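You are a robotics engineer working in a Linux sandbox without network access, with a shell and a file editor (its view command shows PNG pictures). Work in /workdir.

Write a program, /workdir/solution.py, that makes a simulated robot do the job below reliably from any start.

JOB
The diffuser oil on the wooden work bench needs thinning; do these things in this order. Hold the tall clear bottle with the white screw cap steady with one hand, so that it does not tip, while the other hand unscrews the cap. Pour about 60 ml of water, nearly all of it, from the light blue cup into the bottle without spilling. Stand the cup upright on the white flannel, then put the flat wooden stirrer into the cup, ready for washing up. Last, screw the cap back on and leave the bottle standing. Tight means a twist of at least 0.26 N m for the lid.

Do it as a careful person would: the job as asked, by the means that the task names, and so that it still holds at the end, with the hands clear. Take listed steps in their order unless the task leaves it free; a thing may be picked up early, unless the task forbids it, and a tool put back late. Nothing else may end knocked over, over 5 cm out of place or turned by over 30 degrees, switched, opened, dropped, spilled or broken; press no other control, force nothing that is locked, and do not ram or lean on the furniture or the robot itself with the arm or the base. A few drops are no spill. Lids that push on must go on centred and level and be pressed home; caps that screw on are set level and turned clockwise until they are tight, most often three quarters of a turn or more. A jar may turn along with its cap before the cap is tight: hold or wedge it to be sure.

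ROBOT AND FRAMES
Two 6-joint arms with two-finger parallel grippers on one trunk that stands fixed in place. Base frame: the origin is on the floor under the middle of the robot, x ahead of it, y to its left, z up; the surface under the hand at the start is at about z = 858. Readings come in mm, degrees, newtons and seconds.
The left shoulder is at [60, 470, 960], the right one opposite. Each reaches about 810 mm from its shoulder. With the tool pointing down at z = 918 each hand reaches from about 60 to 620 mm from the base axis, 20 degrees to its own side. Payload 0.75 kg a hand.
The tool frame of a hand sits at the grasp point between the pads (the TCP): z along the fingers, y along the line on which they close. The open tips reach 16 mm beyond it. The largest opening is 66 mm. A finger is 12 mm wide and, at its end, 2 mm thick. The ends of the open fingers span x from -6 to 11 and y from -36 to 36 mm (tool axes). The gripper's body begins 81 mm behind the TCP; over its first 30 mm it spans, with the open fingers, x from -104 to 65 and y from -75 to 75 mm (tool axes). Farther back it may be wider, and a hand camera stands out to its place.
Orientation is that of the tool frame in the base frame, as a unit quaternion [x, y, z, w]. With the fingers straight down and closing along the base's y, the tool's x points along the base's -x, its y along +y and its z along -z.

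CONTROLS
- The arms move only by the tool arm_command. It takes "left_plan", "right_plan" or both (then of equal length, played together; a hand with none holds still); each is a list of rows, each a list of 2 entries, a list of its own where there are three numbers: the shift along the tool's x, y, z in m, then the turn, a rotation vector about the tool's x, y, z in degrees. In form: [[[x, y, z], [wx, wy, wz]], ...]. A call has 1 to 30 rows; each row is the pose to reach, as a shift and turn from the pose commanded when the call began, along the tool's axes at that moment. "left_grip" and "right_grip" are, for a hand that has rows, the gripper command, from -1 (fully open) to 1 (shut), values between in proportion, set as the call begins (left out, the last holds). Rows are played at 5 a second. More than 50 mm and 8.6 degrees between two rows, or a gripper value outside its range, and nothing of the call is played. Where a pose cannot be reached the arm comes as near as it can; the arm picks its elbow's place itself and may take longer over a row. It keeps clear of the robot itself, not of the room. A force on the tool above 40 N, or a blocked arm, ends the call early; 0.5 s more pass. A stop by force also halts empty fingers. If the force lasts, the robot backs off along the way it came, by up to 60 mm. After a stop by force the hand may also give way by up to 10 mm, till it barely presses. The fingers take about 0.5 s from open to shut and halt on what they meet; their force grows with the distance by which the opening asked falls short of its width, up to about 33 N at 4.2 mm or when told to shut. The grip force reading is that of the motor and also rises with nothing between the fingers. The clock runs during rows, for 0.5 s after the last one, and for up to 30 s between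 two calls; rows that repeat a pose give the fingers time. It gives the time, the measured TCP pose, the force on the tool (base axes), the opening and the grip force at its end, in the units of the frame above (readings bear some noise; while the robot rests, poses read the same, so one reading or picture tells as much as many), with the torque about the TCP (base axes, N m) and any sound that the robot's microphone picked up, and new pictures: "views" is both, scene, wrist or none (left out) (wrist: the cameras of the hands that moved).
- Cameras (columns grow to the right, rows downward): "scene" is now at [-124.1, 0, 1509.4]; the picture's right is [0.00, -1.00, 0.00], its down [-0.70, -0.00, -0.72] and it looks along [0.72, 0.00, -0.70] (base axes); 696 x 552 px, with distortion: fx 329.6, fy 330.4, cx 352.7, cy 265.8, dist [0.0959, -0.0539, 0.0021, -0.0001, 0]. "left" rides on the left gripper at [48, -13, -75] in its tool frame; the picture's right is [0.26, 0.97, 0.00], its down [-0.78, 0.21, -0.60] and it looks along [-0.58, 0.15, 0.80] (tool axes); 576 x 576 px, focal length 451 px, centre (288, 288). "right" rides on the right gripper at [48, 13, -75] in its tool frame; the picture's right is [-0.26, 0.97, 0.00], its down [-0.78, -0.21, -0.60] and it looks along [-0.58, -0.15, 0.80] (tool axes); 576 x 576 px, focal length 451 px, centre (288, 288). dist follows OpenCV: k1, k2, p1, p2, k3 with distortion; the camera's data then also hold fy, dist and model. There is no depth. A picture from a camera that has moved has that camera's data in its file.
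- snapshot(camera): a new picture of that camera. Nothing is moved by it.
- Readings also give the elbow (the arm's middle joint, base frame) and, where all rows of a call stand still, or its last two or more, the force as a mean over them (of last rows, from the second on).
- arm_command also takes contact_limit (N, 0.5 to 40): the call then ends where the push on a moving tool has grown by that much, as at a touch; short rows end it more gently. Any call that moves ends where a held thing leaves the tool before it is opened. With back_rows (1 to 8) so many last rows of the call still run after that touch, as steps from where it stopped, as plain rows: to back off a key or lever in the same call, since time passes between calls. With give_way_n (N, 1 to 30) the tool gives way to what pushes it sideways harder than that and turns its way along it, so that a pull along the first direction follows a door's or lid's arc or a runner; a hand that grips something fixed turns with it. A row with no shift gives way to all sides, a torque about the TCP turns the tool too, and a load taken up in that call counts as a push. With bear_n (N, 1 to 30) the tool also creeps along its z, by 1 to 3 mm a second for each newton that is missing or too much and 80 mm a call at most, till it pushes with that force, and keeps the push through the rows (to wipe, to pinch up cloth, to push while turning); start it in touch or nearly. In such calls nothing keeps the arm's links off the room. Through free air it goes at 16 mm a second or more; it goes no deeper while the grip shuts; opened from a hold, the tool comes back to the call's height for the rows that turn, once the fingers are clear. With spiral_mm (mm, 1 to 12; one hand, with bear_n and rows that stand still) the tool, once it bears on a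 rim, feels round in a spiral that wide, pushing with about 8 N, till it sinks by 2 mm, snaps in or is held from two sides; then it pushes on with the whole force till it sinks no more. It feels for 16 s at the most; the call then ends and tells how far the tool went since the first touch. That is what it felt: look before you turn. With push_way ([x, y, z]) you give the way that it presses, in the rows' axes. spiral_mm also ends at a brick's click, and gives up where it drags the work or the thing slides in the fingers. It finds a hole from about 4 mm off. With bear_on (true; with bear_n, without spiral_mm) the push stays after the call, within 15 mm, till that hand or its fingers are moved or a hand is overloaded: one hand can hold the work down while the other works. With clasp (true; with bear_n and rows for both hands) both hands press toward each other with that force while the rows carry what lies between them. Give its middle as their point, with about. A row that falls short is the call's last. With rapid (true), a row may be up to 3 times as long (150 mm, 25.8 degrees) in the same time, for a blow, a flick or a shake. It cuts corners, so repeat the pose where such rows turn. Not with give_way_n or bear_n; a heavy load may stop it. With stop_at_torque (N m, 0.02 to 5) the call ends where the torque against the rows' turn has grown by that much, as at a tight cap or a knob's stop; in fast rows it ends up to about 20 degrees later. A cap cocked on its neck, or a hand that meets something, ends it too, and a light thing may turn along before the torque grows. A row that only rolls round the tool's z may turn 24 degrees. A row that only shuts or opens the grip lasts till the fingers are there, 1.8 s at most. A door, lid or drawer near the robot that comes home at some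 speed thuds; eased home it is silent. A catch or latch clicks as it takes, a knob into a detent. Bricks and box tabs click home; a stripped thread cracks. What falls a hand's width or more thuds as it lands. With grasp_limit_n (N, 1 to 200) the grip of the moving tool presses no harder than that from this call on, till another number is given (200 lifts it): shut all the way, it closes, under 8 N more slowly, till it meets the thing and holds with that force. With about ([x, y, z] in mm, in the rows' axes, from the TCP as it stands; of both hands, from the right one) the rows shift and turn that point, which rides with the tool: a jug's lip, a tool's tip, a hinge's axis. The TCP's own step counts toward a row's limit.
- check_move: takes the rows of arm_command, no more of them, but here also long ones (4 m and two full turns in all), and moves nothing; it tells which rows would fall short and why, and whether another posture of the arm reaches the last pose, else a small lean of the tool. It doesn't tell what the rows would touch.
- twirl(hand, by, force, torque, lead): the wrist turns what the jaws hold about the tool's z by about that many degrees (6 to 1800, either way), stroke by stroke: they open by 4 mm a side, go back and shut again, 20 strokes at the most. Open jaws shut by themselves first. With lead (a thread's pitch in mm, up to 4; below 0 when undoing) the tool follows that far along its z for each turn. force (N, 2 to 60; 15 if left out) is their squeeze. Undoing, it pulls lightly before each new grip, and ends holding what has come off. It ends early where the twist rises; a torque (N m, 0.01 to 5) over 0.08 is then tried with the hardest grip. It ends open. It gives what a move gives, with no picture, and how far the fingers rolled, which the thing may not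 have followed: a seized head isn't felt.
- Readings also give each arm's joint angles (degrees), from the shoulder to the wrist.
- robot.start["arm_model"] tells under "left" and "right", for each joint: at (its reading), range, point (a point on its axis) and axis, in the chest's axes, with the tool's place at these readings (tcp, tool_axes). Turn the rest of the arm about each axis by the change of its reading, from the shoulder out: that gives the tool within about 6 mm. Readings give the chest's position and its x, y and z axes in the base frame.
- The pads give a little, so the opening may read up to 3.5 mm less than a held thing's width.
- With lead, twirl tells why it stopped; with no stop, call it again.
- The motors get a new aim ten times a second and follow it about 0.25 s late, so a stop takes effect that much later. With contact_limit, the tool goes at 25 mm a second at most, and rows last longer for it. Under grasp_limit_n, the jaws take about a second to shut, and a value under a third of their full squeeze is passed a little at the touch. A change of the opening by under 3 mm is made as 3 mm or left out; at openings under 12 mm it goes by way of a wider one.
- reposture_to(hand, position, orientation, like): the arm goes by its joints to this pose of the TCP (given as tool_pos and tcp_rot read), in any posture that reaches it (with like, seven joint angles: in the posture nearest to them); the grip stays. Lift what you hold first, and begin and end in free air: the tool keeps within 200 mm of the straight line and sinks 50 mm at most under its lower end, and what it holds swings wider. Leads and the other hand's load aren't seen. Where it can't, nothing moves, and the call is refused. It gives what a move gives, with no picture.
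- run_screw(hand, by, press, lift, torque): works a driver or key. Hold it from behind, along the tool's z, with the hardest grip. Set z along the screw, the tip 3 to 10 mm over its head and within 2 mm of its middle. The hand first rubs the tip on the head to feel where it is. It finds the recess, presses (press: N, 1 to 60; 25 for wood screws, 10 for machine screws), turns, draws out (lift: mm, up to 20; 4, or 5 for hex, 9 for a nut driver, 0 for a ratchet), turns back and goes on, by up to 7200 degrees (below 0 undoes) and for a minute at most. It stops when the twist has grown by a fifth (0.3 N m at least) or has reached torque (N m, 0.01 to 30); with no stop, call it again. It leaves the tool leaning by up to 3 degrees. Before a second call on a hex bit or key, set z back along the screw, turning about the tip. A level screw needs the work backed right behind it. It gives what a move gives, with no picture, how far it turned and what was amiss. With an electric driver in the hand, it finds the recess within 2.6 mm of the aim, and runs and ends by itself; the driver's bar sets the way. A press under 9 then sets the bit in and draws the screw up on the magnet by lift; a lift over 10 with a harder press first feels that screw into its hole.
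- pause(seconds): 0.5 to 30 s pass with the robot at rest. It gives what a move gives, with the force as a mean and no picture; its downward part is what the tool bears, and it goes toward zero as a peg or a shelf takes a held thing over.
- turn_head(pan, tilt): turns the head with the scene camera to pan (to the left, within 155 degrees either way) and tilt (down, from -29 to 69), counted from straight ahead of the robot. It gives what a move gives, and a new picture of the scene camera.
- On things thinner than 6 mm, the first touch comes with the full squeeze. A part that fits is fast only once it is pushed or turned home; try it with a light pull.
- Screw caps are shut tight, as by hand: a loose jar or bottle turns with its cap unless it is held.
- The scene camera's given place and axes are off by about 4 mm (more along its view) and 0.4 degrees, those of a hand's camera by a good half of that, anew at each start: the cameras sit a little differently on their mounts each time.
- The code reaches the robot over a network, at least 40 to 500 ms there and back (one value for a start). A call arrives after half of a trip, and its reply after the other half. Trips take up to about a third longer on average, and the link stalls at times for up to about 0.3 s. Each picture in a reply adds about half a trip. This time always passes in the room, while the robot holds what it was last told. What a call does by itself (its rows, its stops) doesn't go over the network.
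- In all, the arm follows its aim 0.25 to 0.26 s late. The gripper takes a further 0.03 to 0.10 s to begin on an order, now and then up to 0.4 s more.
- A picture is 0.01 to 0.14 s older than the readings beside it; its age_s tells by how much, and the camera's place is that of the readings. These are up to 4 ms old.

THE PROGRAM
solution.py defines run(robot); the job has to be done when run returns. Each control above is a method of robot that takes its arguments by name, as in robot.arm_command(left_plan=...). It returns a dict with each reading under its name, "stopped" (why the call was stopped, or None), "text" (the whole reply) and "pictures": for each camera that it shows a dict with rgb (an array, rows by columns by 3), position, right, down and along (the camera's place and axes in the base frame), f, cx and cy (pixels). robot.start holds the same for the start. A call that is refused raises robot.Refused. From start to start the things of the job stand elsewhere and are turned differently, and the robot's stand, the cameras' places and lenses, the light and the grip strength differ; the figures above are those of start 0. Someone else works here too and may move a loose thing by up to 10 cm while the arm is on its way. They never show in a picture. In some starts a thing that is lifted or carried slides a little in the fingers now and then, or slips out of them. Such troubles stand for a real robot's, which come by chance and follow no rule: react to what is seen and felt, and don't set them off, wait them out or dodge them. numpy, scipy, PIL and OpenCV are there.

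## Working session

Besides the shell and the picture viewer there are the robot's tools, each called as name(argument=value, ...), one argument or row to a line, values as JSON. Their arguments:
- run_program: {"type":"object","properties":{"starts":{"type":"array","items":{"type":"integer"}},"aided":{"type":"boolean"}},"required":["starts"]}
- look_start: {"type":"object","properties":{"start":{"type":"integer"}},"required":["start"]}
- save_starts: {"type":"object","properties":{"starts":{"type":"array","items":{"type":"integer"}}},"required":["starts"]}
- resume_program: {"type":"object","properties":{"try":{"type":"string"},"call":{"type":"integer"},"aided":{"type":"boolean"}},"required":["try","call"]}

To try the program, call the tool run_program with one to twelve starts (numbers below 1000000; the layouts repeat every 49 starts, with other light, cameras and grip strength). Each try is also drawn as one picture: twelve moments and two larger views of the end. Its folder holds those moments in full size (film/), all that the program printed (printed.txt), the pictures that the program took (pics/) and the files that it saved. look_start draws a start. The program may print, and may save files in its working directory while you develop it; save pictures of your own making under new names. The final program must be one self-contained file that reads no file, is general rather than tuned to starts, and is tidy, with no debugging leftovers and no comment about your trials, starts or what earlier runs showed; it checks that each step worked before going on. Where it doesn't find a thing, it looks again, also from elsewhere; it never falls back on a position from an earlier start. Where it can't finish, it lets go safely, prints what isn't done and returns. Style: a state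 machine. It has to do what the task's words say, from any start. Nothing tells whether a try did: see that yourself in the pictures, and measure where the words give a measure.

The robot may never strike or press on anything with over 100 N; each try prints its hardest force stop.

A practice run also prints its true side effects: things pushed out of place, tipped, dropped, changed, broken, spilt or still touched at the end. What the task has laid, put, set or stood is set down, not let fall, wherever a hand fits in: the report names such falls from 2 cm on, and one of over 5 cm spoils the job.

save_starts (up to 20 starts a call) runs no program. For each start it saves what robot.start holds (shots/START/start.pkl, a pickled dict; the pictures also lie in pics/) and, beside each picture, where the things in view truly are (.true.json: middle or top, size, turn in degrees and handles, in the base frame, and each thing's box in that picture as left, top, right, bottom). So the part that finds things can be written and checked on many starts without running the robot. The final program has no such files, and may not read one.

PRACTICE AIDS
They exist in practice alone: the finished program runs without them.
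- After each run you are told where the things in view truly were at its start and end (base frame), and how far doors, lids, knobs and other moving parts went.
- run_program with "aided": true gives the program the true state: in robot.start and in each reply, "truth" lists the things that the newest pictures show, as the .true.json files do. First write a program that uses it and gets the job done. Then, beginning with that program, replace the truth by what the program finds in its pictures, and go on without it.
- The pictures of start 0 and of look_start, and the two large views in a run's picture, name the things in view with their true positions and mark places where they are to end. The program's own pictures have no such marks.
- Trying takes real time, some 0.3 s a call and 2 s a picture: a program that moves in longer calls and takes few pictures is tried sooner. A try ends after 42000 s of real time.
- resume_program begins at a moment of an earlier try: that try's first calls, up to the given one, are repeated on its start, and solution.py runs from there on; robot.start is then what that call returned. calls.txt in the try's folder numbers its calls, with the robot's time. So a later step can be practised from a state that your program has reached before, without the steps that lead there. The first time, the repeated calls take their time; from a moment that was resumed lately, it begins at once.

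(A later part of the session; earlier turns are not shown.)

```bash
cd /workdir/dev; cat g_job.py
```

```text
# ---------------------------------------------------------------- the job

BENCH_HEIGHT = 858
POUR_TILTS = [0, 15, 30, 48, 50, 54, 58, 62, 66, 70, 75, 78, 81.5]
HOOK = [(0, 32, 0), (7, 14, 16), (7, -7, 16), (7, -3, 16), (-8, -6, 16), (-4, -12, 0), (0, -22, 0)]
STRIDE = 20
TIGHT = 0.26
TRIES = 6
STEPS = {
    "calibrate_arms": "calibrating the arms",
    "find_things": "finding the things",
    "unscrew": "unscrewing the cap",
    "pour": "pouring the water",
    "stand_cup": "standing the cup on the flannel",
    "dip_stirrer": "putting the stirrer into the cup",
    "set_cap_on": "setting the cap on the bottle",
    "tighten": "screwing the cap tight",
}


def pouring_stance(mouth, heading, lip, tilt):
    """The cup, tilted along a heading, with the point of its rim at the bearing `lip` close over the bottle's mouth."""
    ahead = np.interp(tilt, [0, 30, 48, 62, 70], [-45, -24, 2, 2, 0])
    above = (3 + np.clip((ahead + 15) * np.tan(np.radians(86.4 - max(tilt, 30))), 0, 30)
             + np.interp(tilt, [0, 40, 52], [20, 4, 0]))
    return (turned(frame(mouth), heading) @ frame((ahead, 0, above), rot_y(np.radians(tilt)))
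            @ turned(frame((-Cup.RIM, 0, -Cup.HEIGHT)), -lip))


class Job(Handler):
    """A state machine: each state is a method that returns the name of the next."""

    def __init__(self, robot):
        super().__init__(robot)
        self.step = self.holder = None
        self.cramped, self.bad_places, self.screwed = False, [], 0

    def run(self):
        state, troubles = "calibrate_arms", collections.Counter()
        while state:
            self.step = state if state in STEPS else self.step
            try:
                state = getattr(self, state)()
            except (Trouble, ValueError, IndexError, cv2.error) as trouble:
                print(f"Trouble in {STEPS[self.step]}: {trouble}")
                troubles[self.step] += 1
                self.cramped = isinstance(trouble, Cramped)
                state = "recover" if troubles[self.step] < TRIES else "give_up"

    # plans

    def pouring(self, arm, hold):
        """Stances: off the bottle, tilted just short of pouring (the fourth), and on until a sip is left in the cup."""
        scripts = []
        for heading, lip in itertools.product(range(0, 360, 10), (-60, 60, -40, 40)):
            stances = [raised(pouring_stance(self.bottle.place + UP * Bottle.MOUTH, heading, lip, tilt), height)
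                       for tilt, height in zip(POUR_TILTS, [60, 25, 22, 16] + [0] * 20)]
            stances[0] = frame(-35 * tool_axes(heading, 0)[:, 2]) @ stances[0]
            scripts.append((0, stances, hold))
        return next(self.space(arm, tip_balls(Cup.girth, self.cup, hold), [self.bottle]).plans(scripts), None)

    def standing(self, arm, hold):
        places = [(np.hypot(x, y) / 5, raised(self.flannel.pose @ frame((x, y, 0)), Flannel.THICK))
                  for x, y, _ in [(0, 0, 0), *ring(20, 0, 8)]]
        return next(self.puttings(arm, self.cup, hold, places, [self.flannel]), None)

    def dipping(self, arm, hold):
        """Stances: the paddle over the cup, at its rim and on its floor, then the hand backed off."""
        scripts = []
        for heading, lean in itertools.product(range(0, 360, 15), (22, -22)):
            axes = rot_y(np.radians(90 - lean))
            stances = [turned(frame(self.cup.place), heading) @ frame((ahead * np.sign(lean), 0, z), axes)
                       @ frame(np.negative(Stirrer.TIP))
                       for ahead, z in ((-4, Cup.HEIGHT + 30), (-4, Cup.HEIGHT - 10), (12, Cup.FLOOR + 3))]
            scripts.append((0, stances + [withdrawn(stances[-1], hold, Stirrer.stand_off)], hold))
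        return next(self.space(arm, tip_balls(Stirrer.span), [self.cup]).plans(scripts), None)

    def turning(self, arm, partner, place):
        """Stances of the cap: over the bottle, then on its seat through one clockwise stroke."""
        seat = frame(place + UP * Bottle.CAP_SEAT)
        scripts = []
        for heading, (short, stroke) in itertools.product(range(0, 360, 10), ((0, 100), (0.5, 80), (1.5, 60), (4, 40))):
            stances = [turned(seat, heading - angle) for angle in range(0, stroke + 1, STRIDE)]
            scripts += [(short + cost, [raised(stances[0], 56), *stances], hold) for cost, hold in Cap.grips]
        return next(self.space(arm, tip_balls(Cap.span), [self.bottle], [partner]).plans(scripts), None)

    def hooking(self, arm, partner, place, hold):
        """Stances of the cap: over the bottle, tilted, resting on the mouth (the third), drawn snug, righted, on."""
        scripts = []
        for heading, way in itertools.product(range(0, 360, 10), (-1, 1)):
            mouth = turned(frame(place + UP * Bottle.MOUTH), heading)
            scripts.append((0, [mouth @ frame((way * x, 0, z), rot_y(np.radians(way * a))) for x, z, a in HOOK], hold))
        return next(self.space(arm, tip_balls(Cap.span), [self.bottle], [partner]).plans(scripts), None)

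    def steadying(self, workers, work, pose):
        """The plan by which one hand holds the bottle so that the other, one of the workers, can work on its top."""
        options = []
        for arm in workers:
            for plan in itertools.islice(self.graspings(arm.other, self.bottle, Bottle.grips, pose), 4):
                sequel = work(arm, arm.other.posture(plan.stances[1] @ plan.hold), pose[:3, 3])
                options.append(sequel and plan._replace(cost=plan.cost + sequel.cost))
        return cheapest(options)

    def screwing(self, pose):
        return self.steadying(self.arms.values(), self.turning, pose)

    def capping(self, arm, hold):
        return self.steadying([arm], functools.partial(self.hooking, hold=hold), self.bottle.pose)

    # both hands on the bottle

    def steady_bottle(self, workers, work):
        """Takes the bottle by its neck and brings the other hand over it. Returns that hand's plan."""
        if not self.holder:
            self.park()
            plan = self.steadying(workers, work, self.bottle.pose)
            self.surround(self.bottle, plan)
            self.shut(plan.arm, self.bottle)
            self.holder = plan.arm
        plan = work(self.holder.other, self.holder.goal, self.bottle.place)
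        if plan is None:
            raise Trouble("the bottle's top is out of reach")
        self.travel(plan.arm, plan.path[0])
        return plan

    def straddle_cap(self, height):
        """Steadies the bottle and brings open fingers round the cap, which sits at a height over its seat.

        Returns that hand, its stroke in degrees and a point on the cap's axis.
        """
        plan = self.steady_bottle(self.arms.values(), self.turning)
        arm, seat = plan.arm, raised(plan.stances[1], height)
        self.grip(arm, Cap.span)
        self.line(arm, seat @ plan.hold, speed=50.0)
        seen, share = fit_held(self.cap, [self.view(arm)], seat, [2, 2, 2, 0.3, 0.3, 0])
        axis = seen[:3, 3] if share > 0.5 and gap_between(seen, seat)[0] < 7 else seat[:3, 3]
        self.line(arm, frame(axis, seat[:3, :3]) @ plan.hold)
        return arm, STRIDE * (len(plan.stances) - 2), axis

    def swing(self, arm, axis, degrees, lead=0.0):
        """Turns the tool round the upright through `axis`, anticlockwise, rising by `lead` in a full turn."""
        tool = frame(-axis) @ arm.forward(arm.goal)
        angles = np.linspace(0, degrees, int(abs(degrees) / 8) + 2)[1:]
        self.line(arm, *[turned(frame(axis + UP * lead * angle / 360), angle) @ tool for angle in angles])

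    def regrip_cap(self, arm, axis, degrees):
        self.grip(arm, Cap.span)
        self.swing(arm, axis, degrees)
        self.settle(arm, tries=2)
        self.shut(arm, self.cap)

    def stride(self, arm, axis, lead=0.0):
        """Turns the tool one stride clockwise. Returns the twist read against it, the joints' friction included."""
        self.swing(arm, axis, -STRIDE, lead)
        return self.reply[arm.name + "_moment"][2]

    def shift_cap(self, arm, height):
        """Moves the cap up or down, and tells whether it went along against the hand that holds the bottle."""
        before = arm.pose[2, 3] - self.holder.pose[2, 3]
        self.line(arm, raised(arm.forward(arm.goal), height), speed=20.0)
        return (arm.pose[2, 3] - self.holder.pose[2, 3] - before) / height > 0.6

    def take_cap_off(self):
        arm, stroke, axis = self.straddle_cap(0)
        for needed in (320, 150, 150, 150):
            for angle in np.diff(np.linspace(0, needed, -(-needed // stroke) + 1)):
                self.regrip_cap(arm, axis, -angle)
                self.swing(arm, axis, angle, Bottle.LEAD)
            if self.shift_cap(arm, 12):
                break
            self.shift_cap(arm, -12)
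        else:
            raise Trouble("the cap does not come off")
        tool = arm.forward(arm.goal)
        stance = frame([*axis[:2], tool[2, 3] - Cap.GRIP_HEIGHT], rot_z(np.arctan2(tool[1, 2], tool[0, 2])))
        arm.thing, arm.hold, self.bottle.shut = self.cap, np.linalg.inv(stance) @ tool, False
        self.leave(arm, raised(tool, 40))
        self.check_hold(arm)
        self.free_bottle()
        self.travel(arm.other, READY)

    def hook_cap(self, arm, stances):
        """Rests the tilted cap on the mouth, draws its low edge snug round the neck and rights it on the way down.

        Tells whether it went on.
        """
        self.line(arm, *stances[1:3] @ arm.hold, speed=20.0, spin=15.0)
        rest = arm.load_pose[2, 3]
        self.line(arm, *raised(stances[3:], rest - self.bottle.place[2] - Bottle.MOUTH) @ arm.hold, speed=12.0, spin=12.0)
        if arm.load_pose[2, 3] < rest - 11:
            return True
        self.line(arm, raised(arm.pose, 12), speed=30.0)
        return False

    def free_bottle(self):
        holder, self.holder = self.holder, None
        self.grip(holder, Bottle.span)
        self.leave(holder, backed(holder.forward(holder.goal), Bottle.stand_off))

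    def back_out(self):
        """Both hands leave their work, the one that holds the bottle last."""
        for arm in sorted(self.arms.values(), key=lambda arm: arm is self.holder):
            self.back_off(arm)
        self.holder = None

    # checks

    def cup_on_flannel(self):
        return np.abs(apply(np.linalg.inv(self.flannel.pose), self.cup.place)[:2]).max() < 40

    def inspect_cup(self):
        """Locates the standing cup, and tells whether there is wood to be seen in its mouth."""
        arm = self.arms["left" if self.cup.place[1] > 0 else "right"]
        views = [self.look(arm, self.cup.place + UP * 50, dip=55)]
        self.park()
        views.append(self.scene())
        self.confirm(self.cup, views)
        mouth = apply(self.cup.pose, [ring(radius, Cup.HEIGHT) for radius in np.sqrt(np.arange(20, 800, 40))])
        return any(np.mean(sample(light_blue(view), view.project(mouth)) < 0.25) > 0.035 for view in views)

    # the states

    def calibrate_arms(self):
        self.views += self.survey()
        zeros = {arm: arm.zero for arm in self.arms.values()}
        try:
            points = calibrate(self.views, [*zeros, self.head])
        finally:
            for arm, zero in zeros.items():
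                arm.goal = arm.goal + arm.zero - zero
        near = points[(np.abs(points[:, 0] - 500) < 300) & (np.abs(points[:, 2] - BENCH_HEIGHT) < 30)]
        if len(near) < 20:
            raise Trouble("the bench top is not to be seen")
        height = np.percentile(near[:, 2], 20)
        balance(self.views, height)
        self.map_bench(height)
        return "find_things"

    def find_things(self):
        wanted = self.cup, self.bottle, self.stirrer, self.flannel
        self.find([thing for thing in wanted if thing.pose is None], self.views)
        self.map_bench(np.median([self.bench.z] + [thing.place[2] for thing in wanted if thing.pose is not None]))
        if any(thing.pose is None for thing in wanted):
            self.find(wanted, self.look_round())
            self.map_bench(self.bench.z)
        missing = [thing.name for thing in wanted if thing.pose is None]
        if missing:
            raise Trouble("not found: " + ", ".join(missing))
        return "unscrew"

    def unscrew(self):
        if self.bottle.shut:
            plan = self.screwing(self.bottle.pose)
            if not self.bad_places and (plan is None or plan.cost > 6):
                return "make_room"
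            self.take_cap_off()
        return "set_cap_on" if self.stirrer.done else "pour"

    def pour(self):
        plan = self.fetch(self.cup, self.pouring)
        arm = plan.arm
        self.travel(arm, plan.path[0])
        self.line(arm, *[stance @ arm.hold for stance in plan.stances[1:4]], speed=80.0, spin=18.0)
        stances = self.sight_up(plan, self.bottle, 190)
        self.line(arm, *stances[3:6] @ arm.hold, speed=30.0, spin=8.0)
        self.settle(arm, 2)
        for stage in np.split(stances[6:], [3, 5]):
            self.watch_hold(arm)
            self.line(arm, *stage @ arm.hold, speed=40.0, spin=8.0)
        self.call("pause", seconds=3.0)
        self.watch_hold(arm)
        if np.degrees(np.arccos(arm.load_pose[2, 2])) < POUR_TILTS[-1] - 4:
            raise Trouble("the cup has not been tilted far enough")
        self.line(arm, *stances[-2::-1] @ arm.hold, speed=80.0, spin=30.0)
        self.travel(arm.other, READY)
        return "stand_cup"

    def stand_cup(self):
        if self.carrier(self.cup) or not self.cup_on_flannel():
            plan = self.fetch(self.cup, self.standing)
            self.travel(plan.arm, plan.path[0])
            view = self.look(plan.arm.other, self.flannel.place, dip=45, beside=plan.path)
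            self.confirm(self.flannel, [view, self.scene()])
            self.put(plan)
            self.park()
        self.inspect_cup()
        if not self.cup_on_flannel():
            raise Trouble("the cup does not stand on the flannel")
        return "dip_stirrer"

    def dip_stirrer(self):
        if not self.cup_on_flannel():
            return "stand_cup"
        if not self.stirrer.done:
            plan = self.fetch(self.stirrer, self.dipping)
            self.travel(plan.arm, plan.path[0])
            stances = self.sight_up(plan, self.cup, 110)
            for stance in stances[:3]:
                self.line(plan.arm, stance @ plan.arm.hold, speed=40.0)
            self.stirrer.done = True
            self.let_go(plan.arm, stances[2])
            self.park()
        if not self.inspect_cup():
            self.stirrer.pose = frame([*self.cup.place[:2], self.bench.z])
            self.stirrer.done = not self.find([self.stirrer], self.look_round())
            raise Trouble("the stirrer is not to be seen in the cup")
        return "set_cap_on"

    def set_cap_on(self):
        if not self.bottle.shut:
            arm = self.fetch(self.cap, self.capping).arm.other
            stances = self.steady_bottle([arm], functools.partial(self.hooking, hold=arm.hold)).stances
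            self.check_hold(arm)
            if not any(self.hook_cap(arm, frame(stances[0][:3, 1] * aside) @ stances) for aside in (0, 4, -4, 7, -7)):
                raise Trouble("the cap does not go onto the neck")
            arm.thing, self.bottle.shut, self.screwed = None, True, 0
            self.grip(arm, Cap.span)
            self.leave(arm, raised(arm.forward(arm.goal), 50))
        return "tighten"

    def tighten(self):
        """Turns the cap in strides until, grip after grip, it takes the tight twist more than open fingers do."""
        arm, stroke, axis = self.straddle_cap(Bottle.LEAD)
        idle = {angle: self.stride(arm, axis) for angle in range(STRIDE, stroke + 1, STRIDE)}
        angle, firm = stroke, 0
        while firm < 4 and self.screwed < 800:
            if angle == stroke or firm:
                self.regrip_cap(arm, axis, angle)
                angle = 0
            angle, self.screwed = angle + STRIDE, self.screwed + STRIDE
            twist = self.stride(arm, axis, Bottle.LEAD * (not firm)) - idle[angle]
            firm = firm + 1 if twist > TIGHT else max(firm - 1, 0)
        self.grip(arm, Cap.span)
        self.swing(arm, axis, angle)
        self.leave(arm, raised(arm.forward(arm.goal), 56))
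        self.free_bottle()
        self.park()
        if firm < 4 or self.screwed < 220:
            self.step = "unscrew"
            raise Trouble("the cap has not run down its thread and has to come off again")
        return None

    def recover(self):
        self.back_out()
        for arm in self.arms.values():
            self.anchor(arm)
        if self.bench:
            self.park()
            self.find_again()
        return "make_room" if self.cramped or self.carrier(self.bottle) else self.step

    def make_room(self):
        """Stands the bottle where both hands can work on it, away from wherever it was in the way or out of reach."""
        self.empty_hands(but=self.bottle)
        arm = self.carrier(self.bottle)
        if not arm:
            place = self.bottle.place
            arm = self.pick(self.bottle, dict.fromkeys(self.arms.values(), Bottle.grips))
            self.bad_places.append(place)
        self.put_aside(arm, self.screwing, (450, -130 * np.sign(self.flannel.place[1])), self.bad_places)
        return self.step

    def give_up(self):
        steps = list(STEPS.values())
        print("Not done: " + ", ".join(steps[steps.index(STEPS[self.step]):]))
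        for action in (self.back_out, self.empty_hands, self.park):
                action()
        return None


def run(robot):
    Job(robot).run()
```

```bash
cd /workdir/dev; cat mk.sh main.py spy.py devlog.py S tr.py fits.py t8.py t11.py; cat /workdir/par.txt; ls /workdir /workdir/runs 2>/dev/null | head -80
```

```text
#!/bin/bash
cd /workdir/dev; cat [a-z]_*.py devlog.py spy.py $1 > ../solution.py
def run(robot):
    global ROBOT,JOB
    ROBOT=robot=Logged(robot); spy(); t0=time.time(); cfg=eval(open('/workdir/dev/par.txt').read())
    JOB=restore(robot,cfg['ck'])[0] if cfg.get('ck') else Job(robot); seen=set()
    def wrap(state):
        f=getattr(Job,state)
        def w(J):
            if state=='calibrate_arms' and cfg.get('state'): return cfg['state']
            if state==cfg.get('stop'): return None
            say('==',state,'%.0fs'%(time.time()-t0))
            if J.bench and state not in seen and state!='find_things':
                for v in J.views: v.__dict__.pop('tints',0); v.__dict__.pop('black',0)
                checkpoint(robot,(J,state),state); seen.add(state)
            try: return f(J)
            except Exception as t:
                say('TROUBLE',repr(t)); say(' < '.join(f.name+str(f.lineno) for f in traceback.extract_tb(t.__traceback__)[::-1] if f.name!='w')); raise
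        setattr(Job,state,w)
    for state in [*STEPS,'recover','make_room','give_up']: wrap(state)
    exec(cfg.get('fix',''))
    try: JOB.run()
    finally:
        say('== end','%.0fs'%(time.time()-t0))
        open('say.txt','w').write('\n'.join(LOG)+'\n'); pickle.dump(FITS,open('fits.pkl','wb')); robot.save()
import traceback, os
LOG=[]
def say(*a): LOG.append('%4d '%(len(ROBOT.log)-1)+' '.join(('%.2f'%x if isinstance(x,(float,np.floating)) else str(x)) for x in a))
def six(a,b): d=np.linalg.inv(a)@b; return np.r_[d[:3,3],Rot.from_matrix(d[:3,:3]).as_rotvec(degrees=True)]
FITS=[]
def spy():
    import sys
    g=globals()
    def wrap(owner,name,after):
        f=owner[name] if isinstance(owner,dict) else getattr(owner,name)
        def w(*a,**k):
            r=f(*a,**k); after(sys._getframe(1).f_code.co_name,r,*a,**k); return r
        w.__name__=name
        owner.__setitem__(name,w) if isinstance(owner,dict) else setattr(owner,name,w)
    def keep(tag,parts,views,pose): FITS.append((len(ROBOT.log)-1,tag,[(v.tag,np.concatenate([v.project(outline(v,apply(pose,p[0]))[0]@apply(pose,p[0])) for p in parts])) for v in views[:3]]))
    def vi(c,r,v,pic,car): v.tag=(len(ROBOT.log)-1,getattr(car,'name','scene'))
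    wrap(View,'__init__',vi)
    def fo(c,r,parts,views,guess,*a):
        if c not in('locate','fit_held'):
            x=''
            if c=='bottle_twist': x='Mz %.2f %.2f '%(JOB.reply['left_moment'][2],JOB.reply['right_moment'][2])+trr(ROBOT.log[-1][2],'lid','oil bottle')
            say(c,'fit',six(guess,r[0]),r[1],x); keep(c,parts,views,r[0])
    wrap(g,'fit_outline',fo)
    def fh(c,r,t,views,guess,*a): say(c,'held',t.name,six(guess,r[0]),r[1]); keep(c,t.parts,views,r[0])
    wrap(g,'fit_held',fh)
    def lo(c,r,t,views,*a): say('locate',t.name,r[0][:3,3],r[1],'' if t.pose is None else r[0][:3,3]-t.place); keep('loc',t.parts,views,r[0])
    wrap(g,'locate',lo)
    wrap(Handler,'shut',lambda c,r,d,a,t: say('shut',a.name,t.name,a.opening,six(a.forward(a.goal),a.pose)))
    wrap(Driver,'touch_down',lambda c,r,d,a,p: say('touch',a.pose[:3,3]-p[:3,3],[ROBOT.log[i][2].get(a.name+'_force',[0]*3)[2] for i in(-3,-2,-1)]))
    wrap(Handler,'let_go',lambda c,r,d,a,s: say('let_go',a.name,s[:3,3]))
    wrap(Driver,'call',lambda c,r,d,*a,**k: r.get('stopped') and say('STOP',r['stopped'][:200]))
    wrap(Job,'stride',lambda c,r,d,a,*x: say('stride',r,d.reply[a.other.name+'_moment'][2],trr(d.reply,'lid','oil bottle')))
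    wrap(Job,'hook_cap',lambda c,r,d,a,s: say('hook',r,*[trr(ROBOT.log[i][2],'lid','oil bottle') for i in((-2,-1) if r else (-3,-2))]))
    wrap(Job,'inspect_cup',lambda c,r,d: say('inspect',r))
    wrap(Job,'shift_cap',lambda c,r,d,a,h: say('shift_cap',h,r,a.pose[:3,3]-a.forward(a.goal)[:3,3]))
def trr(r,*names): return '; '.join('%s y%s t%s'%(t['centre'],t.get('yaw'),t.get('tilt')) for n in names for t in [truth(r,n)] if t)
import pickle, time
class Logged:
    def __init__(self, robot):
        self._r=robot; self.start=robot.start; self.Refused=robot.Refused; self.log=[('start',{},robot.start)]
    def __getattr__(self,name):
        def f(**kw):
            r=getattr(self._r,name)(**kw); self.log.append((name,kw,r)); return r
        return f
    def save(self): pickle.dump(self.log,open('log.pkl','wb'))
np.set_printoptions(suppress=True,linewidth=200,precision=1)
def truth(r,name):
    for t in r.get('truth',[]):
        if name in t['name']: return t
class _P(pickle.Pickler):
    def persistent_id(self,o):
        if isinstance(o,Logged): return 'ROBOT'
        n=getattr(o,'__name__',None) if callable(o) else None
        if n and globals().get(n) is o and o.__module__==Logged.__module__: return n
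class _U(pickle.Unpickler):
    def persistent_load(self,n): return self.robot if n=='ROBOT' else globals()[n]
def checkpoint(robot,obj,name):
    with open(f'ck_{name}.pkl','wb') as f: _P(f).dump(obj)
def restore(robot,path):
    u=_U(open('/workdir/runs/'+path,'rb')); u.robot=robot
    return u.load()
def after_survey(robot,run):
    log=pickle.load(open(f'/workdir/runs/{run}/log.pkl','rb')); st=robot.start; robot.start=log[0][2]
    d=Driver(robot); robot.start=st
    for c,e in zip([*d.arms.values(),d.head],pickle.load(open(f'/workdir/runs/{run}/cal.pkl','rb'))[0]): c.error=e
    for a in d.arms.values(): a.note(st); d.rejoin(a); d.anchor(a)
    return d
def brief(r):
    return ' | '.join(l for l in r['text'].split('\n') if not any(k in l for k in ('tool_pos','tcp_rot','joint angles','elbow','chest','head pan','allow a turn')))
def tr(d,*names):
    return '; '.join('%s %s y%s t%s'%(n,t['centre'],t.get('yaw'),t.get('tilt')) for n in names for t in [truth(d.reply,n)] if t)
#!/bin/bash
echo "-- $1"; awk -v a=$2 -v b=$3 '$1>=a && $1<=b' /workdir/runs/$1/say.txt | cut -c1-125 | sed 's/  */ /g'
from lib import *
# tr.py run from to hand names...
R=Run(sys.argv[1]); h=sys.argv[4]
for k in range(int(sys.argv[2]),min(len(R.log),int(sys.argv[3])+1)):
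    n,kw,r=R.log[k]
    if n=='snapshot': continue
    print(k,n[:3],len(kw.get(h+'_plan',[])),kw.get(h+'_grip',''),r.get('clock'),*[np.round(r.get(h+x,0)).astype(int) for x in('_tool_pos','_force')],r.get(h+'_grip_width'),r.get(h+'_grip_force'),(r.get('stopped') or '')[:17],*['%s t%s'%(np.array(t['centre'],int),t.get('tilt')) for t in (truth(r,x) for x in sys.argv[5:]) if t])
import sys,pickle,numpy as np,cv2
from PIL import Image
# usage: fits.py run size cols k1 k2 ...   (k = call number of a logged fit, or pK for the raw picture of call K)
run='/workdir/runs/'+sys.argv[1]; size=int(sys.argv[2]); cols=int(sys.argv[3])
log=pickle.load(open(run+'/log.pkl','rb')); F=pickle.load(open(run+'/fits.pkl','rb')); ims=[]
def put(o,t): cv2.putText(o,t,(3,12),0,.45,(255,255,0),1); ims.append(o)
for a in sys.argv[4:]:
    if a[0]=='p':
        for c,p in log[int(a[1:])][2]['pictures'].items(): put(cv2.resize(np.asarray(p['rgb'],np.uint8),(size,size),interpolation=cv2.INTER_AREA),a+c)
        continue
    by={}
    for k,tag,vs in F:
        if k==int(a):
            for t,px in vs: by.setdefault(t,[]).append((tag,px))
    for (k,c),l in by.items():
        if any(t!='loc' for t,_ in l): l=[x for x in l if x[0]!='loc']
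        img=np.asarray(log[k][2]['pictures'][c]['rgb'],np.uint8); px=np.concatenate([p for _,p in l]); q=np.clip(px,0,img.shape[1::-1])
        m=(q.min(0)+q.max(0))/2; r=max(25,np.ptp(q,axis=0).max()*.6)
        if r>288: m=np.array([288,288.]); r=288
        s=size/2/r; M=np.array([[s,0,size/2-s*m[0]],[0,s,size/2-s*m[1]]]); o=cv2.warpAffine(img,M,(size,size),flags=cv2.INTER_CUBIC)
        for p in (px*s+M[:,2])[::1 if s>1 else 2]: cv2.rectangle(o,(int(p[0]),int(p[1])),(int(p[0])+1,int(p[1])+1),(255,0,0),-1)
        put(o,f'{a} {l[0][0]} {c}')
ims+=[np.zeros_like(ims[0])]*(-len(ims)%cols)
Image.fromarray(np.vstack([np.hstack(ims[i:i+cols]) for i in range(0,len(ims),cols)])).save('/workdir/m.png')
from lib import *
import re
ims=[]
for name in sys.argv[1:]:
    R=Run(name); J=R.job('pour'); ks=[int(l.split()[0]) for l in open(f'../runs/{name}/say.txt') if 'watch_hold' in l]
    for k in ks:
        v=R.view(J,k); b=R.truth(k,'oil bottle'); c=R.truth(k,'beaker'); m=np.array([*b['centre'][:2],b['foot_top_z'][1]])
        px=v.project(np.array([m,m+UP*30])); d=px[1]-px[0]; s=250/110*np.linalg.norm(m-v.origin)/v.focal[0]
        M=cv2.getRotationMatrix2D(tuple(px[0]),np.degrees(np.arctan2(d[0],-d[1])),s); M[:,2]+=[125,135]-px[0]
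        o=cv2.warpAffine(v.rgb,M,(250,250),flags=cv2.INTER_CUBIC); cv2.putText(o,f"{name[9:]} t{c['tilt']} b{b['tilt']}",(3,12),0,.45,(255,255,0),1); ims.append(o)
sheet(ims[1::4]+ims[2::4]+ims[3::4],len(sys.argv)-1)
from lib import *
ims=[]
def level(v,pose):
    pose,sh=fit_outline([Bottle.BAND,(Bottle.COLLAR,white,EDGE),(Bottle.LABEL,white,EDGE)],[v],pose,[2,2,1,0,0,4],(4,3,2,1.5))
    L=np.log(cv2.GaussianBlur(v.rgb.astype(np.float32),(0,0),.6)+5); r=ring(36.5,0,120,3.3); w=apply(pose,r)-pose[:3,3]
    far=unit(w)@unit((pose[:3,3]-v.origin)*[1,1,0])>.75; zs=np.arange(55,105,.2)
    p=np.array([sample(L[...,2],v.project(apply(pose,r[far]+UP*z))[None]).mean() for z in zs]); return zs[ndimage.gaussian_filter1d(p,3,order=1).argmax()]
for name in sys.argv[1:]:
    R=Run(name); J=R.job('stand_cup'); ks=[int(l.split()[0]) for l in open(f'../runs/{name}/say.txt') if 'watch_hold' in l]
    z=np.array([level(R.view(J,k),J.bottle.pose) for k in ks]); print(name,'%.1f'%z[0],((z-z[0])*5).round()[1:],[(R.truth(k,'beaker') or {}).get('tilt') for k in ks])
/workdir:
bak
c.png
dev
m.png
m0.png
m1.png
m2.png
m3.png
pics
runs
shots
solution.py
start0
tab.py

/workdir/runs:
003_start0
004_start0
004_start49
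005_start0
006_start5
007_start5
008_start5
009_start5
010_start5
011_start5
012_start5
013_start5
014_start5
015_start5
016_start5
017_start5
018_start5
019_start5
020_start5
021_start5
022_start12
022_start16
022_start19
022_start29
022_start37
022_start7
023_start16
024_start30
025_start1
025_start16
025_start3
025_start9
026_start3
027_start3
028_start10
028_start17
028_start19
028_start2
028_start4
028_start6
028_start8
028_start9
029_start2
030_start10
030_start4
030_start6
030_start8
031_start10
031_start16
031_start17
031_start19
031_start29
031_start37
031_start4
031_start7
031_start8
031_start9
worldscat: /workdir/par.txt: No such file or directory
```

```bash
cd /workdir/dev; cat lib.py dry.py ed.py; grep -B3 -A3 FAIL /tmp/dry1.txt | cut -c1-260 | head -70
```

```text
import os
os.environ['OMP_NUM_THREADS']='1'; os.environ['OPENBLAS_NUM_THREADS']='1'
import glob,sys
_here=os.path.dirname(os.path.abspath(__file__))
for _f in sorted(glob.glob(_here+'/[a-z]_*.py'))+[_here+'/devlog.py']:
    exec(compile(open(_f).read(),_f,'exec'))
def load(run):
    """views of a logged run: (arms, head, views, log); each view has .k (call number) and .reply"""
    log=pickle.load(open(run+'/log.pkl','rb'))
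    arms={h:Arm(h,log[0][2]) for h in HANDS}; head=Head(); views=[]
    for k,(n,kw,r) in enumerate(log):
        for a in arms.values():
            if a.name+'_joint angles' in r: a.note(r)
        for c,p in r['pictures'].items():
            v=View(p,head if c=='scene' else arms[c]); v.k=k; v.reply=r; v.cam=c; views.append(v)
    return arms,head,views,log
from PIL import Image
def prep(run):
    arms,head,views,log=load(run); cs=[*arms.values(),head]
    if os.path.exists(run+'/cal.pkl'):
        errs,X=pickle.load(open(run+'/cal.pkl','rb'))
        for c,e in zip(cs,errs): c.error=e
    else:
        X=calibrate(views[3:23],cs); pickle.dump(([c.error for c in cs],X),open(run+'/cal.pkl','wb'))
    for v in views: v.place()
    balance(views[3:23],860.)
    return arms,head,views,log,X
def crop(v,pts,size=384,img=None,hull=True,pad=1.4):
    px=v.project(pts); c=(px.min(0)+px.max(0))/2; r=max(20,(px.max(0)-px.min(0)).max()/2*pad)
    if r>288: c=np.array([288,288.]); r=288
    s=size/(2*r); M=np.array([[s,0,size/2-s*c[0]],[0,s,size/2-s*c[1]]])
    if img is None: img=v.rgb
    elif img.ndim==2: img=np.repeat((np.nan_to_num(img,nan=.3)*255).astype(np.uint8)[...,None],3,2)
    o=cv2.warpAffine(img,M,(size,size),flags=cv2.INTER_CUBIC)
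    if hull: px=v.project(outline(v,pts)[0]@pts)
    for p in px*s+M[:,2]: cv2.circle(o,(int(round(p[0])),int(round(p[1]))),1,(255,0,0),-1)
    return o
def sheet(ims,cols,name='../m.png'):
    ims=list(ims)+[np.zeros_like(ims[0])]*(-len(ims)%cols)
    Image.fromarray(np.vstack([np.hstack(ims[i:i+cols]) for i in range(0,len(ims),cols)])).save(name)
def resumed(run,base):
    """views of a resumed run, with the calibration of the base run"""
    arms,head,_,_,_=prep('/workdir/runs/'+base); log=pickle.load(open('/workdir/runs/'+run+'/log.pkl','rb')); views=[]
    for k,(n,kw,r) in enumerate(log):
        for a in arms.values():
            if a.name+'_joint angles' in r: a.note(r)
        for c,p in r['pictures'].items():
            v=View(p,head if c=='scene' else arms[c]); v.k=k; v.reply=r; v.cam=c; views.append(v)
    return arms,head,views,log
NAMES={'bottle':'oil bottle','cup':'beaker','stirrer':'stirrer','flannel':'flannel'}
def tru(log,n):
    for _,_,r in log[:26]:
        for t in r.get('truth',[]):
            if NAMES[n] in t['name'] and (n!='flannel' or min(np.ptp(np.array(t['corners'])[:,:2],axis=0))>140): return t
def world(run):
    f='/workdir/runs/'+run+'/things.pkl'
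    arms,head,views,log,X=prep('/workdir/runs/'+run); views=views[3:23]
    T=[Cup(),Bottle(),Stirrer(),Flannel()]
    if not os.path.exists(f):
        z=np.percentile(X[(X[:,0]>200)&(X[:,0]<800)&(abs(X[:,2]-860)<30),2],20)
        pickle.dump([locate(t,views,level_grid((170,-700),(730,700),z),4)[0] for t in T],open(f,'wb'))
    for t,p in zip(T,pickle.load(open(f,'rb'))): t.pose=p
    return arms,head,views,log,T
class Run:
    """a logged job run: .job(state) restores a checkpoint, .view(J,k) rebuilds the picture of call k"""
    def __init__(s,name): s.name=name; s.log=pickle.load(open(f'/workdir/runs/{name}/log.pkl','rb'))
    def job(s,state): return restore(None,f'{s.name}/ck_{state}.pkl')[0]
    def at(s,J,k):
        for j in range(k,-1,-1):
            if 'left_joint angles' in s.log[j][2]:
                for a in J.arms.values(): a.note(s.log[j][2]); a.goal=a.joints
                return
    def view(s,J,k):
        s.at(J,k); (c,p),=s.log[k][2]['pictures'].items(); return View(p,J.arms.get(c,J.head))
    def truth(s,k,name):
        for j in range(k,-1,-1):
            t=truth(s.log[j][2],name)
            if t: return t
def six(a,b): d=np.linalg.inv(a)@b; return np.r_[d[:3,3],Rot.from_matrix(d[:3,:3]).as_rotvec(degrees=True)]
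from lib import *
import lib, traceback
G=vars(lib)
class FV:
    def __init__(s,arm): s.pose=arm.pose@arm.eye()
class Dry(Job):
    def call(s,*a,**k): s.n+=1; return {'stopped':None}
    def send(s,aims,**k):
        s.n+=1; s.t+=0.5+0.2*max(map(len,aims.values()))
        for a,r in aims.items(): a.aim=r[-1]; a.read=a.goal-a.zero
        return {'stopped':None}
    def view(s,arm): return FV(arm)
    def scene(s,*a): return None
    def anchor(s,arm): pass
    def grip(s,arm,o): arm.opening=o; return o
    def shut(s,arm,t):
        arm.opening=t.girth
        if not s.holder: s.ev.append(arm.name[0]+':'+t.name[:3])
    def seek(s,t,*a): return frame(np.r_[s.rng.normal(size=2)*1.2,0])@t.pose,0.7
    def shift_cap(s,arm,h): Job.shift_cap(s,arm,h); return True
    def hook_cap(s,arm,m): m[2,2,3]+=7; Job.hook_cap(s,arm,m); return True
    def inspect_cup(s): s.look(s.arms['right'],s.cup.place+UP*50,dip=55); s.park(); return True
    def stride(s,arm,axis,lead=0.):
        s.swing(arm,axis,-STRIDE,lead); s.turn+=STRIDE*(arm.opening<40); return float(s.turn>260)
    def map_bench(s,z):
        s.visited=np.concatenate([s.visited]+[t.spheres for t in s.things if t.pose is not None]); sp=s.visited
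        s.bench.sides=sp[:,1].min(initial=-530)-70,sp[:,1].max(initial=480)+120
    def check_hold(s,arm):
        if s.rough and s.rng.uniform()<0.1:
            v=s.rng.uniform(-1,1,6)*[5,0,5,0,12,0]; arm.hold=nudged(arm.hold,v); s.ev.append('slide')
    def mover(s,names):
        T=[t for t in s.things if t.pose is not None and t.name in names]; t=T[s.rng.integers(len(T))]
        for _ in range(50):
            d=s.rng.uniform(-100,100,2)
            if np.hypot(*d)>100: continue
            p=turned(frame([*d,0])@t.pose,s.rng.uniform(-20,20)); sp=moved(p,t.body)
            if t is s.flannel: sp[:,3]=25
            o=np.concatenate([x.spheres for x in s.things if x.pose is not None and x is not t])
            if (s.bench.look_up(s.bench.bare,sp[:,:3])-sp[:,3]).min()>8 and (cdist(sp[:,:2],o[:,:2])-sp[:,3:]-o[:,3]).min()>25 and abs(p[1,3])<max(470,abs(t.place[1])) and p[0,3]<max(560,t.place[0]):
                t.pose=p; s.ev.append('mv-'+t.name[:3]); s.map_bench(0); return
G['fit_outline']=lambda parts,views,guess,*a: (guess,0.9)
G['fit_held']=lambda t,views,guess,*a: (guess,0.9)
def world_job(n,seed):
    J=restore(None,f'worlds/ck_{n}.pkl')[0]; J.__class__=Dry; J.n=J.t=J.turn=0; J.ev=[]; J.rng=np.random.default_rng([n,seed]); J.rough=seed>0
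    class r: start=pickle.load(open('/workdir/shots/0/start.pkl','rb'))
    for k,v in vars(Job(r)).items(): J.__dict__.setdefault(k,v)
    for a in J.arms.values(): a.goal=READY.copy(); a.read=a.goal-a.zero; a.aim=a.read; a.opening=66; a.entry=None
    return J
MOVES={'unscrew':['bottle'],'pour':['cup','bottle'],'stand_cup':['flannel'],'dip_stirrer':['stirrer'],'set_cap_on':['cap','bottle']}
def dry(n,seed,stop=None):
    J=world_job(n,seed); state='unscrew'; t0=time.time(); fails=collections.Counter(); seen=set()
    while state and state!=stop:
        if state not in seen and J.rough and state in MOVES and J.rng.uniform()<0.5: J.mover(MOVES[state])
        seen.add(state); J.step=state if state in STEPS else J.step
        try: state=getattr(J,state)()
        except Trouble as t:
            e='[%s: %s %s]'%(state,str(t)[:24],'<'.join(f.name for f in traceback.extract_tb(t.__traceback__)[-1:1:-1]))
            J.ev.append(e if e not in J.ev else '[*]')
            fails[J.step]+=1; state='recover'; J.cramped=isinstance(t,Cramped)
            if fails[J.step]>=TRIES or stop==sum(fails.values()): break
    J.line_='%s %2d/%d %3.0fs sim%3.0f %s'%('FAIL' if state else 'trbl' if fails else 'ok  ',n,seed,time.time()-t0,J.t,' '.join(J.ev))
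    return J
WORLDS=sorted(int(f.split('_')[-1][:-4]) for f in glob.glob('/workdir/runs/worlds/ck_*.pkl'))
if __name__=='__main__':
    for seed in eval(sys.argv[1]):
        for n in (eval(sys.argv[2]) if len(sys.argv)>2 else WORLDS): print(dry(n,seed).line_,flush=True)
class Ed:
    def __init__(s,f): s.f='/workdir/dev/'+f; s.s=open(s.f).read()
    def __enter__(s): return s
    def __exit__(s,t,*a):
        if t is None: open(s.f,'w').write(s.s)
    def rep(s,a,b,n=1):
        assert s.s.count(a)==n,(s.s.count(a),a)
        s.s=s.s.replace(a,b)
    def span(s,a,b,new):
        i=s.s.index(a); j=s.s.index(b,i) if b else len(s.s)
        s.s=s.s[:i]+new+s.s[j:]
ok   12/6   3s sim329 mv-bot r:bot mv-cup l:cup mv-fla slide mv-sti l:sti r:cap l:bot
trbl 16/6  36s sim636 l:bot r:bot mv-bot l:cup mv-fla [stand_cup: there is no place to put put_aside<fetch] l:bot l:cup slide [stand_cup: the left arm cannot reac move<line<put] l:bot l:cup [*] l:bot l:cup mv-sti l:sti mv-cap [set_cap_on: no hand can take the 
ok   17/6   5s sim333 mv-bot r:bot mv-cup l:cup mv-sti l:sti l:sti l:cap r:bot
FAIL 19/6  23s sim302 r:bot r:bot r:cup slide l:cup r:cup mv-sti [dip_stirrer: the stirrer is out of re surround<pick<fetch] l:bot l:sti [dip_stirrer: there is no place to put put_aside<fetch] [recover: the left arm cannot reac move<travel<park] [*] [*] [*]
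ok   29/6   5s sim321 mv-bot r:bot l:cup mv-fla l:sti slide l:cap r:bot
ok   30/6   6s sim337 mv-bot r:bot l:cup mv-fla mv-sti l:sti slide l:sti slide l:cap r:bot
ok   37/6  15s sim349 mv-bot r:bot l:bot r:cup mv-sti r:sti r:cap l:bot
--
ok    6/7   5s sim330 mv-bot r:bot l:cup r:cup mv-sti l:sti slide mv-bot l:cap r:bot
ok    7/7   5s sim375 mv-bot r:bot l:cup slide mv-fla r:cup mv-sti l:sti slide r:sti l:cap r:bot
ok    8/7   4s sim317 mv-bot r:bot l:cup mv-fla mv-sti l:sti mv-cap l:cap r:bot
FAIL  9/7  66s sim413 r:bot l:cup mv-fla mv-sti [dip_stirrer: the stirrer is out of re surround<pick<fetch] l:bot [*] l:bot [*] l:bot [*] l:bot [*] l:bot [*]
trbl 10/7  18s sim457 r:bot mv-bot [pour: the left arm cannot reac move<travel<surround<pick<fetch] l:bot l:cup r:cup mv-sti l:sti r:sti slide mv-cap l:cap r:bot slide
ok   12/7   4s sim311 mv-bot r:bot l:cup mv-fla l:sti mv-bot l:cap r:bot
trbl 16/7  35s sim645 l:bot r:bot l:cup mv-fla r:cup mv-sti l:sti [dip_stirrer: there is no place to put put_aside<fetch] l:bot l:sti [*] slide l:bot l:sti [*] l:bot l:sti slide r:sti l:cap r:cap l:bot
--
ok   19/8  11s sim384 r:bot r:bot mv-cup r:cup slide l:cup r:cup mv-sti r:sti l:cap r:bot slide
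ok   29/8   5s sim309 r:bot mv-bot l:cup mv-fla mv-sti l:sti l:cap r:bot
ok   30/8   4s sim315 r:bot l:cup mv-sti l:sti mv-bot l:cap r:bot
FAIL 37/8  15s sim205 l:bot slide slide l:bot mv-bot l:cup r:cup [stand_cup: the right arm cannot rea move<travel<park] [recover: the right arm cannot rea move<travel<park] [*] [*] [*] [*]
ok    0/9  11s sim325 l:bot r:bot l:cup slide mv-fla mv-sti r:sti mv-cap l:cap r:bot
ok    1/9   4s sim363 r:bot mv-cup l:cup mv-fla r:cup mv-sti l:sti r:sti slide mv-cap l:cap r:bot
ok    2/9   4s sim373 r:bot mv-cup l:cup mv-fla r:cup l:sti l:sti l:cap r:bot
--
ok    4/10   4s sim319 r:bot mv-bot l:cup slide mv-sti l:sti mv-cap l:cap r:bot
ok    5/10  14s sim334 mv-bot l:bot r:bot mv-bot l:cup l:sti l:cap r:bot
ok    6/10   4s sim351 r:bot slide l:cup slide mv-fla r:cup slide r:sti l:cap slide r:bot
FAIL  7/10   5s sim136 r:bot slide [pour: there is no place to put put_aside<empty_hands<fetch] [make_room: there is no place to put put_aside<empty_hands] [*] [*] [*] [*]
ok    8/10   7s sim344 mv-bot l:bot l:cup mv-fla r:cup l:sti mv-cap r:cap l:bot
trbl  9/10  20s sim399 mv-bot r:bot l:cup mv-sti [dip_stirrer: the stirrer is out of re surround<pick<fetch] l:bot l:sti r:sti mv-bot l:cap r:bot slide
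ok   10/10   5s sim369 r:bot mv-cup slide l:cup mv-fla r:cup mv-sti l:sti slide l:sti mv-bot l:cap r:bot
ok   12/10   4s sim305 r:bot mv-bot l:cup l:sti l:cap r:bot
ok   16/10   9s sim373 l:bot r:bot l:cup r:cup l:sti l:cap r:bot
ok   17/10   5s sim394 mv-bot r:bot mv-cup l:cup mv-fla r:cup l:sti l:sti l:cap slide r:bot
FAIL 19/10  57s sim503 r:bot slide r:bot r:cup l:cup r:cup mv-sti [dip_stirrer: the stirrer is out of re surround<pick<fetch] l:bot [*] l:bot [*] l:bot [*] l:bot [*] r:bot [*]
ok   29/10   4s sim323 mv-bot r:bot l:cup mv-fla l:sti slide l:cap r:bot
ok   30/10   4s sim309 r:bot l:cup l:sti mv-bot l:cap r:bot slide
ok   37/10  17s sim400 l:bot l:bot r:cup mv-sti l:sti r:sti mv-cap r:cap l:bot
--
ok   37/11   6s sim363 mv-bot l:bot l:cup r:cup mv-sti r:sti r:cap l:bot
ok    0/12  13s sim358 mv-bot l:bot slide r:bot l:cup mv-fla l:sti l:sti mv-cap l:cap r:bot
ok    1/12   5s sim342 r:bot l:cup slide mv-fla r:cup slide l:sti mv-bot l:cap r:bot
FAIL  2/12   3s sim247 r:bot l:cup mv-sti l:sti l:sti mv-cap l:cap [set_cap_on: the left arm cannot reac move<travel<park<steady_bottle] [recover: the left arm cannot reac move<travel<park] [*] [*] [*] [*]
ok    3/12   4s sim335 mv-bot l:bot l:cup r:cup mv-fla r:sti mv-bot r:cap l:bot slide
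ok    4/12   4s sim328 mv-bot r:bot l:cup mv-fla slide mv-sti l:sti slide l:cap r:bot
ok    5/12   4s sim322 r:bot l:cup mv-fla l:sti slide l:cap r:bot
--
trbl 16/12  17s sim511 l:bot r:bot mv-bot l:cup mv-fla slide r:cup mv-sti l:sti [dip_stirrer: there is no place to put put_aside<fetch] l:bot l:sti r:sti l:cap r:bot [tighten: the bottle's top is out  steady_bottle<straddle_cap] l:bot
ok   17/12   4s sim336 r:bot mv-bot l:cup mv-fla l:sti l:sti l:cap r:bot
ok   19/12  10s sim368 r:bot r:bot mv-bot l:cup slide r:cup r:sti mv-cap l:cap r:bot
FAIL 29/12   4s sim157 r:bot l:cup slide slide [stand_cup: the left arm cannot reac move<travel<park] [recover: the left arm cannot reac move<travel<park] [*] [*] [*] [*]
ok   30/12   4s sim315 r:bot mv-bot l:cup mv-sti l:sti l:cap r:bot
ok   37/12  16s sim389 l:bot slide l:bot mv-bot r:cup l:sti r:sti mv-cap r:cap l:bot
ok    0/13  12s sim334 l:bot r:bot l:cup l:sti slide l:cap r:bot
```

```bash
cd /workdir/runs; for r in 028_start* 030_start* 031_start*; do echo -n "$r: "; grep '==' $r/say.txt | awk '{printf "%s %s(%s) ", substr($3,1,6), $4, $1}' | cut -c1-230; echo; done; cat /workdir/dev/par.txt; free -m; ps aux | sort -k3 -n -r | head -4 | cut -c1-150
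```

```text
028_start10: calibr 0s(0) find_t 101s(24) bring_ 123s(24) unscre 123s(24) pour 318s(59) stand_ 1485s(98) stand_ 1930s(108) stand_ 2101s(113) 

028_start17: calibr 0s(0) find_t 106s(24) bring_ 129s(24) unscre 129s(24) pour 324s(59) stand_ 1583s(98) dip_st 2516s(112) dip_st 2516s(112) dip_st 3645s(132) 

028_start19: calibr 0s(0) find_t 99s(24) bring_ 122s(24) bring_ 174s(35) bring_ 247s(48) 

028_start2: calibr 0s(0) find_t 112s(24) bring_ 132s(24) unscre 132s(24) pour 344s(59) stand_ 1433s(98) stand_ 1506s(103) dip_st 1913s(152) set_ca 2170s(209) set_ca 2268s(228) set_ca 2415s(249) tighte 2958s(288) 

028_start4: calibr 0s(0) find_t 110s(24) bring_ 126s(24) unscre 127s(24) pour 329s(59) stand_ 1261s(98) dip_st 1343s(112) dip_st 1356s(115) dip_st 1481s(140) 

028_start6: calibr 0s(0) find_t 101s(24) bring_ 120s(24) unscre 121s(24) pour 351s(67) stand_ 1288s(106) dip_st 1617s(120) dip_st 1638s(126) set_ca 2094s(181) tighte 2617s(219) 

028_start8: calibr 0s(0) find_t 117s(24) bring_ 135s(24) unscre 136s(24) pour 341s(59) stand_ 1240s(98) dip_st 1889s(133) set_ca 2040s(165) set_ca 2433s(201) set_ca 2901s(242) 

028_start9: calibr 0s(0) find_t 120s(24) bring_ 134s(24) unscre 134s(24) pour 381s(67) pour 490s(88) pour 624s(112) 

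030_start10: 
030_start4: 
030_start6: 
030_start8: 
031_start10: calibr 0s(0) find_t 129s(24) unscre 175s(24) pour 417s(69) stand_ 2720s(107) dip_st 5298s(123) set_ca 10841s(179) tighte 12868s(209) recove 12868s(209) tighte 12990s(233) end 14085s(296) 

031_start16: calibr 0s(0) find_t 125s(24) unscre 169s(24) make_r 169s(24) unscre 278s(45) pour 449s(80) stand_ 2337s(119) dip_st 3194s(154) set_ca 3408s(187) tighte 4412s(217) end 8291s(289) 

031_start17: calibr 0s(0) find_t 128s(24) unscre 177s(24) pour 398s(61) stand_ 2644s(100) dip_st 3102s(117) recove 3149s(127) dip_st 3269s(149) recove 3328s(159) dip_st 3441s(182) recove 3498s(192) dip_st 3619s(215) recove 3679s(225) dip_st 37

031_start19: calibr 0s(0) find_t 108s(24) unscre 141s(24) make_r 141s(24) unscre 279s(46) recove 292s(49) unscre 363s(70) pour 544s(105) stand_ 2913s(164) dip_st 7528s(199) recove 8478s(211) dip_st 10347s(233) set_ca 13121s(264) tighte 14563s(

031_start29: 
031_start37: calibr 0s(0) find_t 125s(24) unscre 174s(24) make_r 176s(24) unscre 318s(46) pour 507s(81) stand_ 3351s(123) dip_st 6599s(139) recove 8037s(152) dip_st 10311s(174) set_ca 13739s(206) tighte 15537s(236) recove 16176s(267) unscre 16

031_start4: calibr 0s(0) find_t 133s(24) unscre 179s(24) pour 396s(61) stand_ 2367s(100) dip_st 2513s(116) set_ca 3339s(149) tighte 4250s(179) end 7351s(236) 

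031_start7: calibr 0s(0) find_t 111s(24) unscre 153s(24) pour 355s(61) stand_ 2561s(100) dip_st 7597s(135) set_ca 10656s(169) tighte 12690s(199) end 14554s(258) 

031_start8: calibr 0s(0) find_t 141s(24) unscre 163s(24) pour 384s(61) stand_ 3074s(125) dip_st 5840s(141) set_ca 9767s(174) tighte 12076s(203) end 13498s(254) 

031_start9: calibr 0s(0) find_t 145s(24) unscre 166s(24) pour 410s(63) stand_ 3033s(101) dip_st 6137s(117) set_ca 10106s(149) tighte 13160s(179) end 15165s(241) 

{}
               total        used        free      shared  buff/cache   available
Mem:            3984         307        3727          13         147        3677
Swap:              0           0           0
root         1  0.2  0.3  65624 13484 ?        S<Ll Jan03   3:02 /process_api --firecracker-init --addr 0.0.0.0:2024 --max-ws-buffer-size 32768 --bloc
root      6970  0.1  0.0      0     0 ?        I    18:43   0:01 [kdamond.0]
root      7230  0.0  0.0      0     0 ?        I    18:59   0:00 [kworker/0:2-mm_percpu_wq]grep: 031_start29/say.txt: No such file or directory
```

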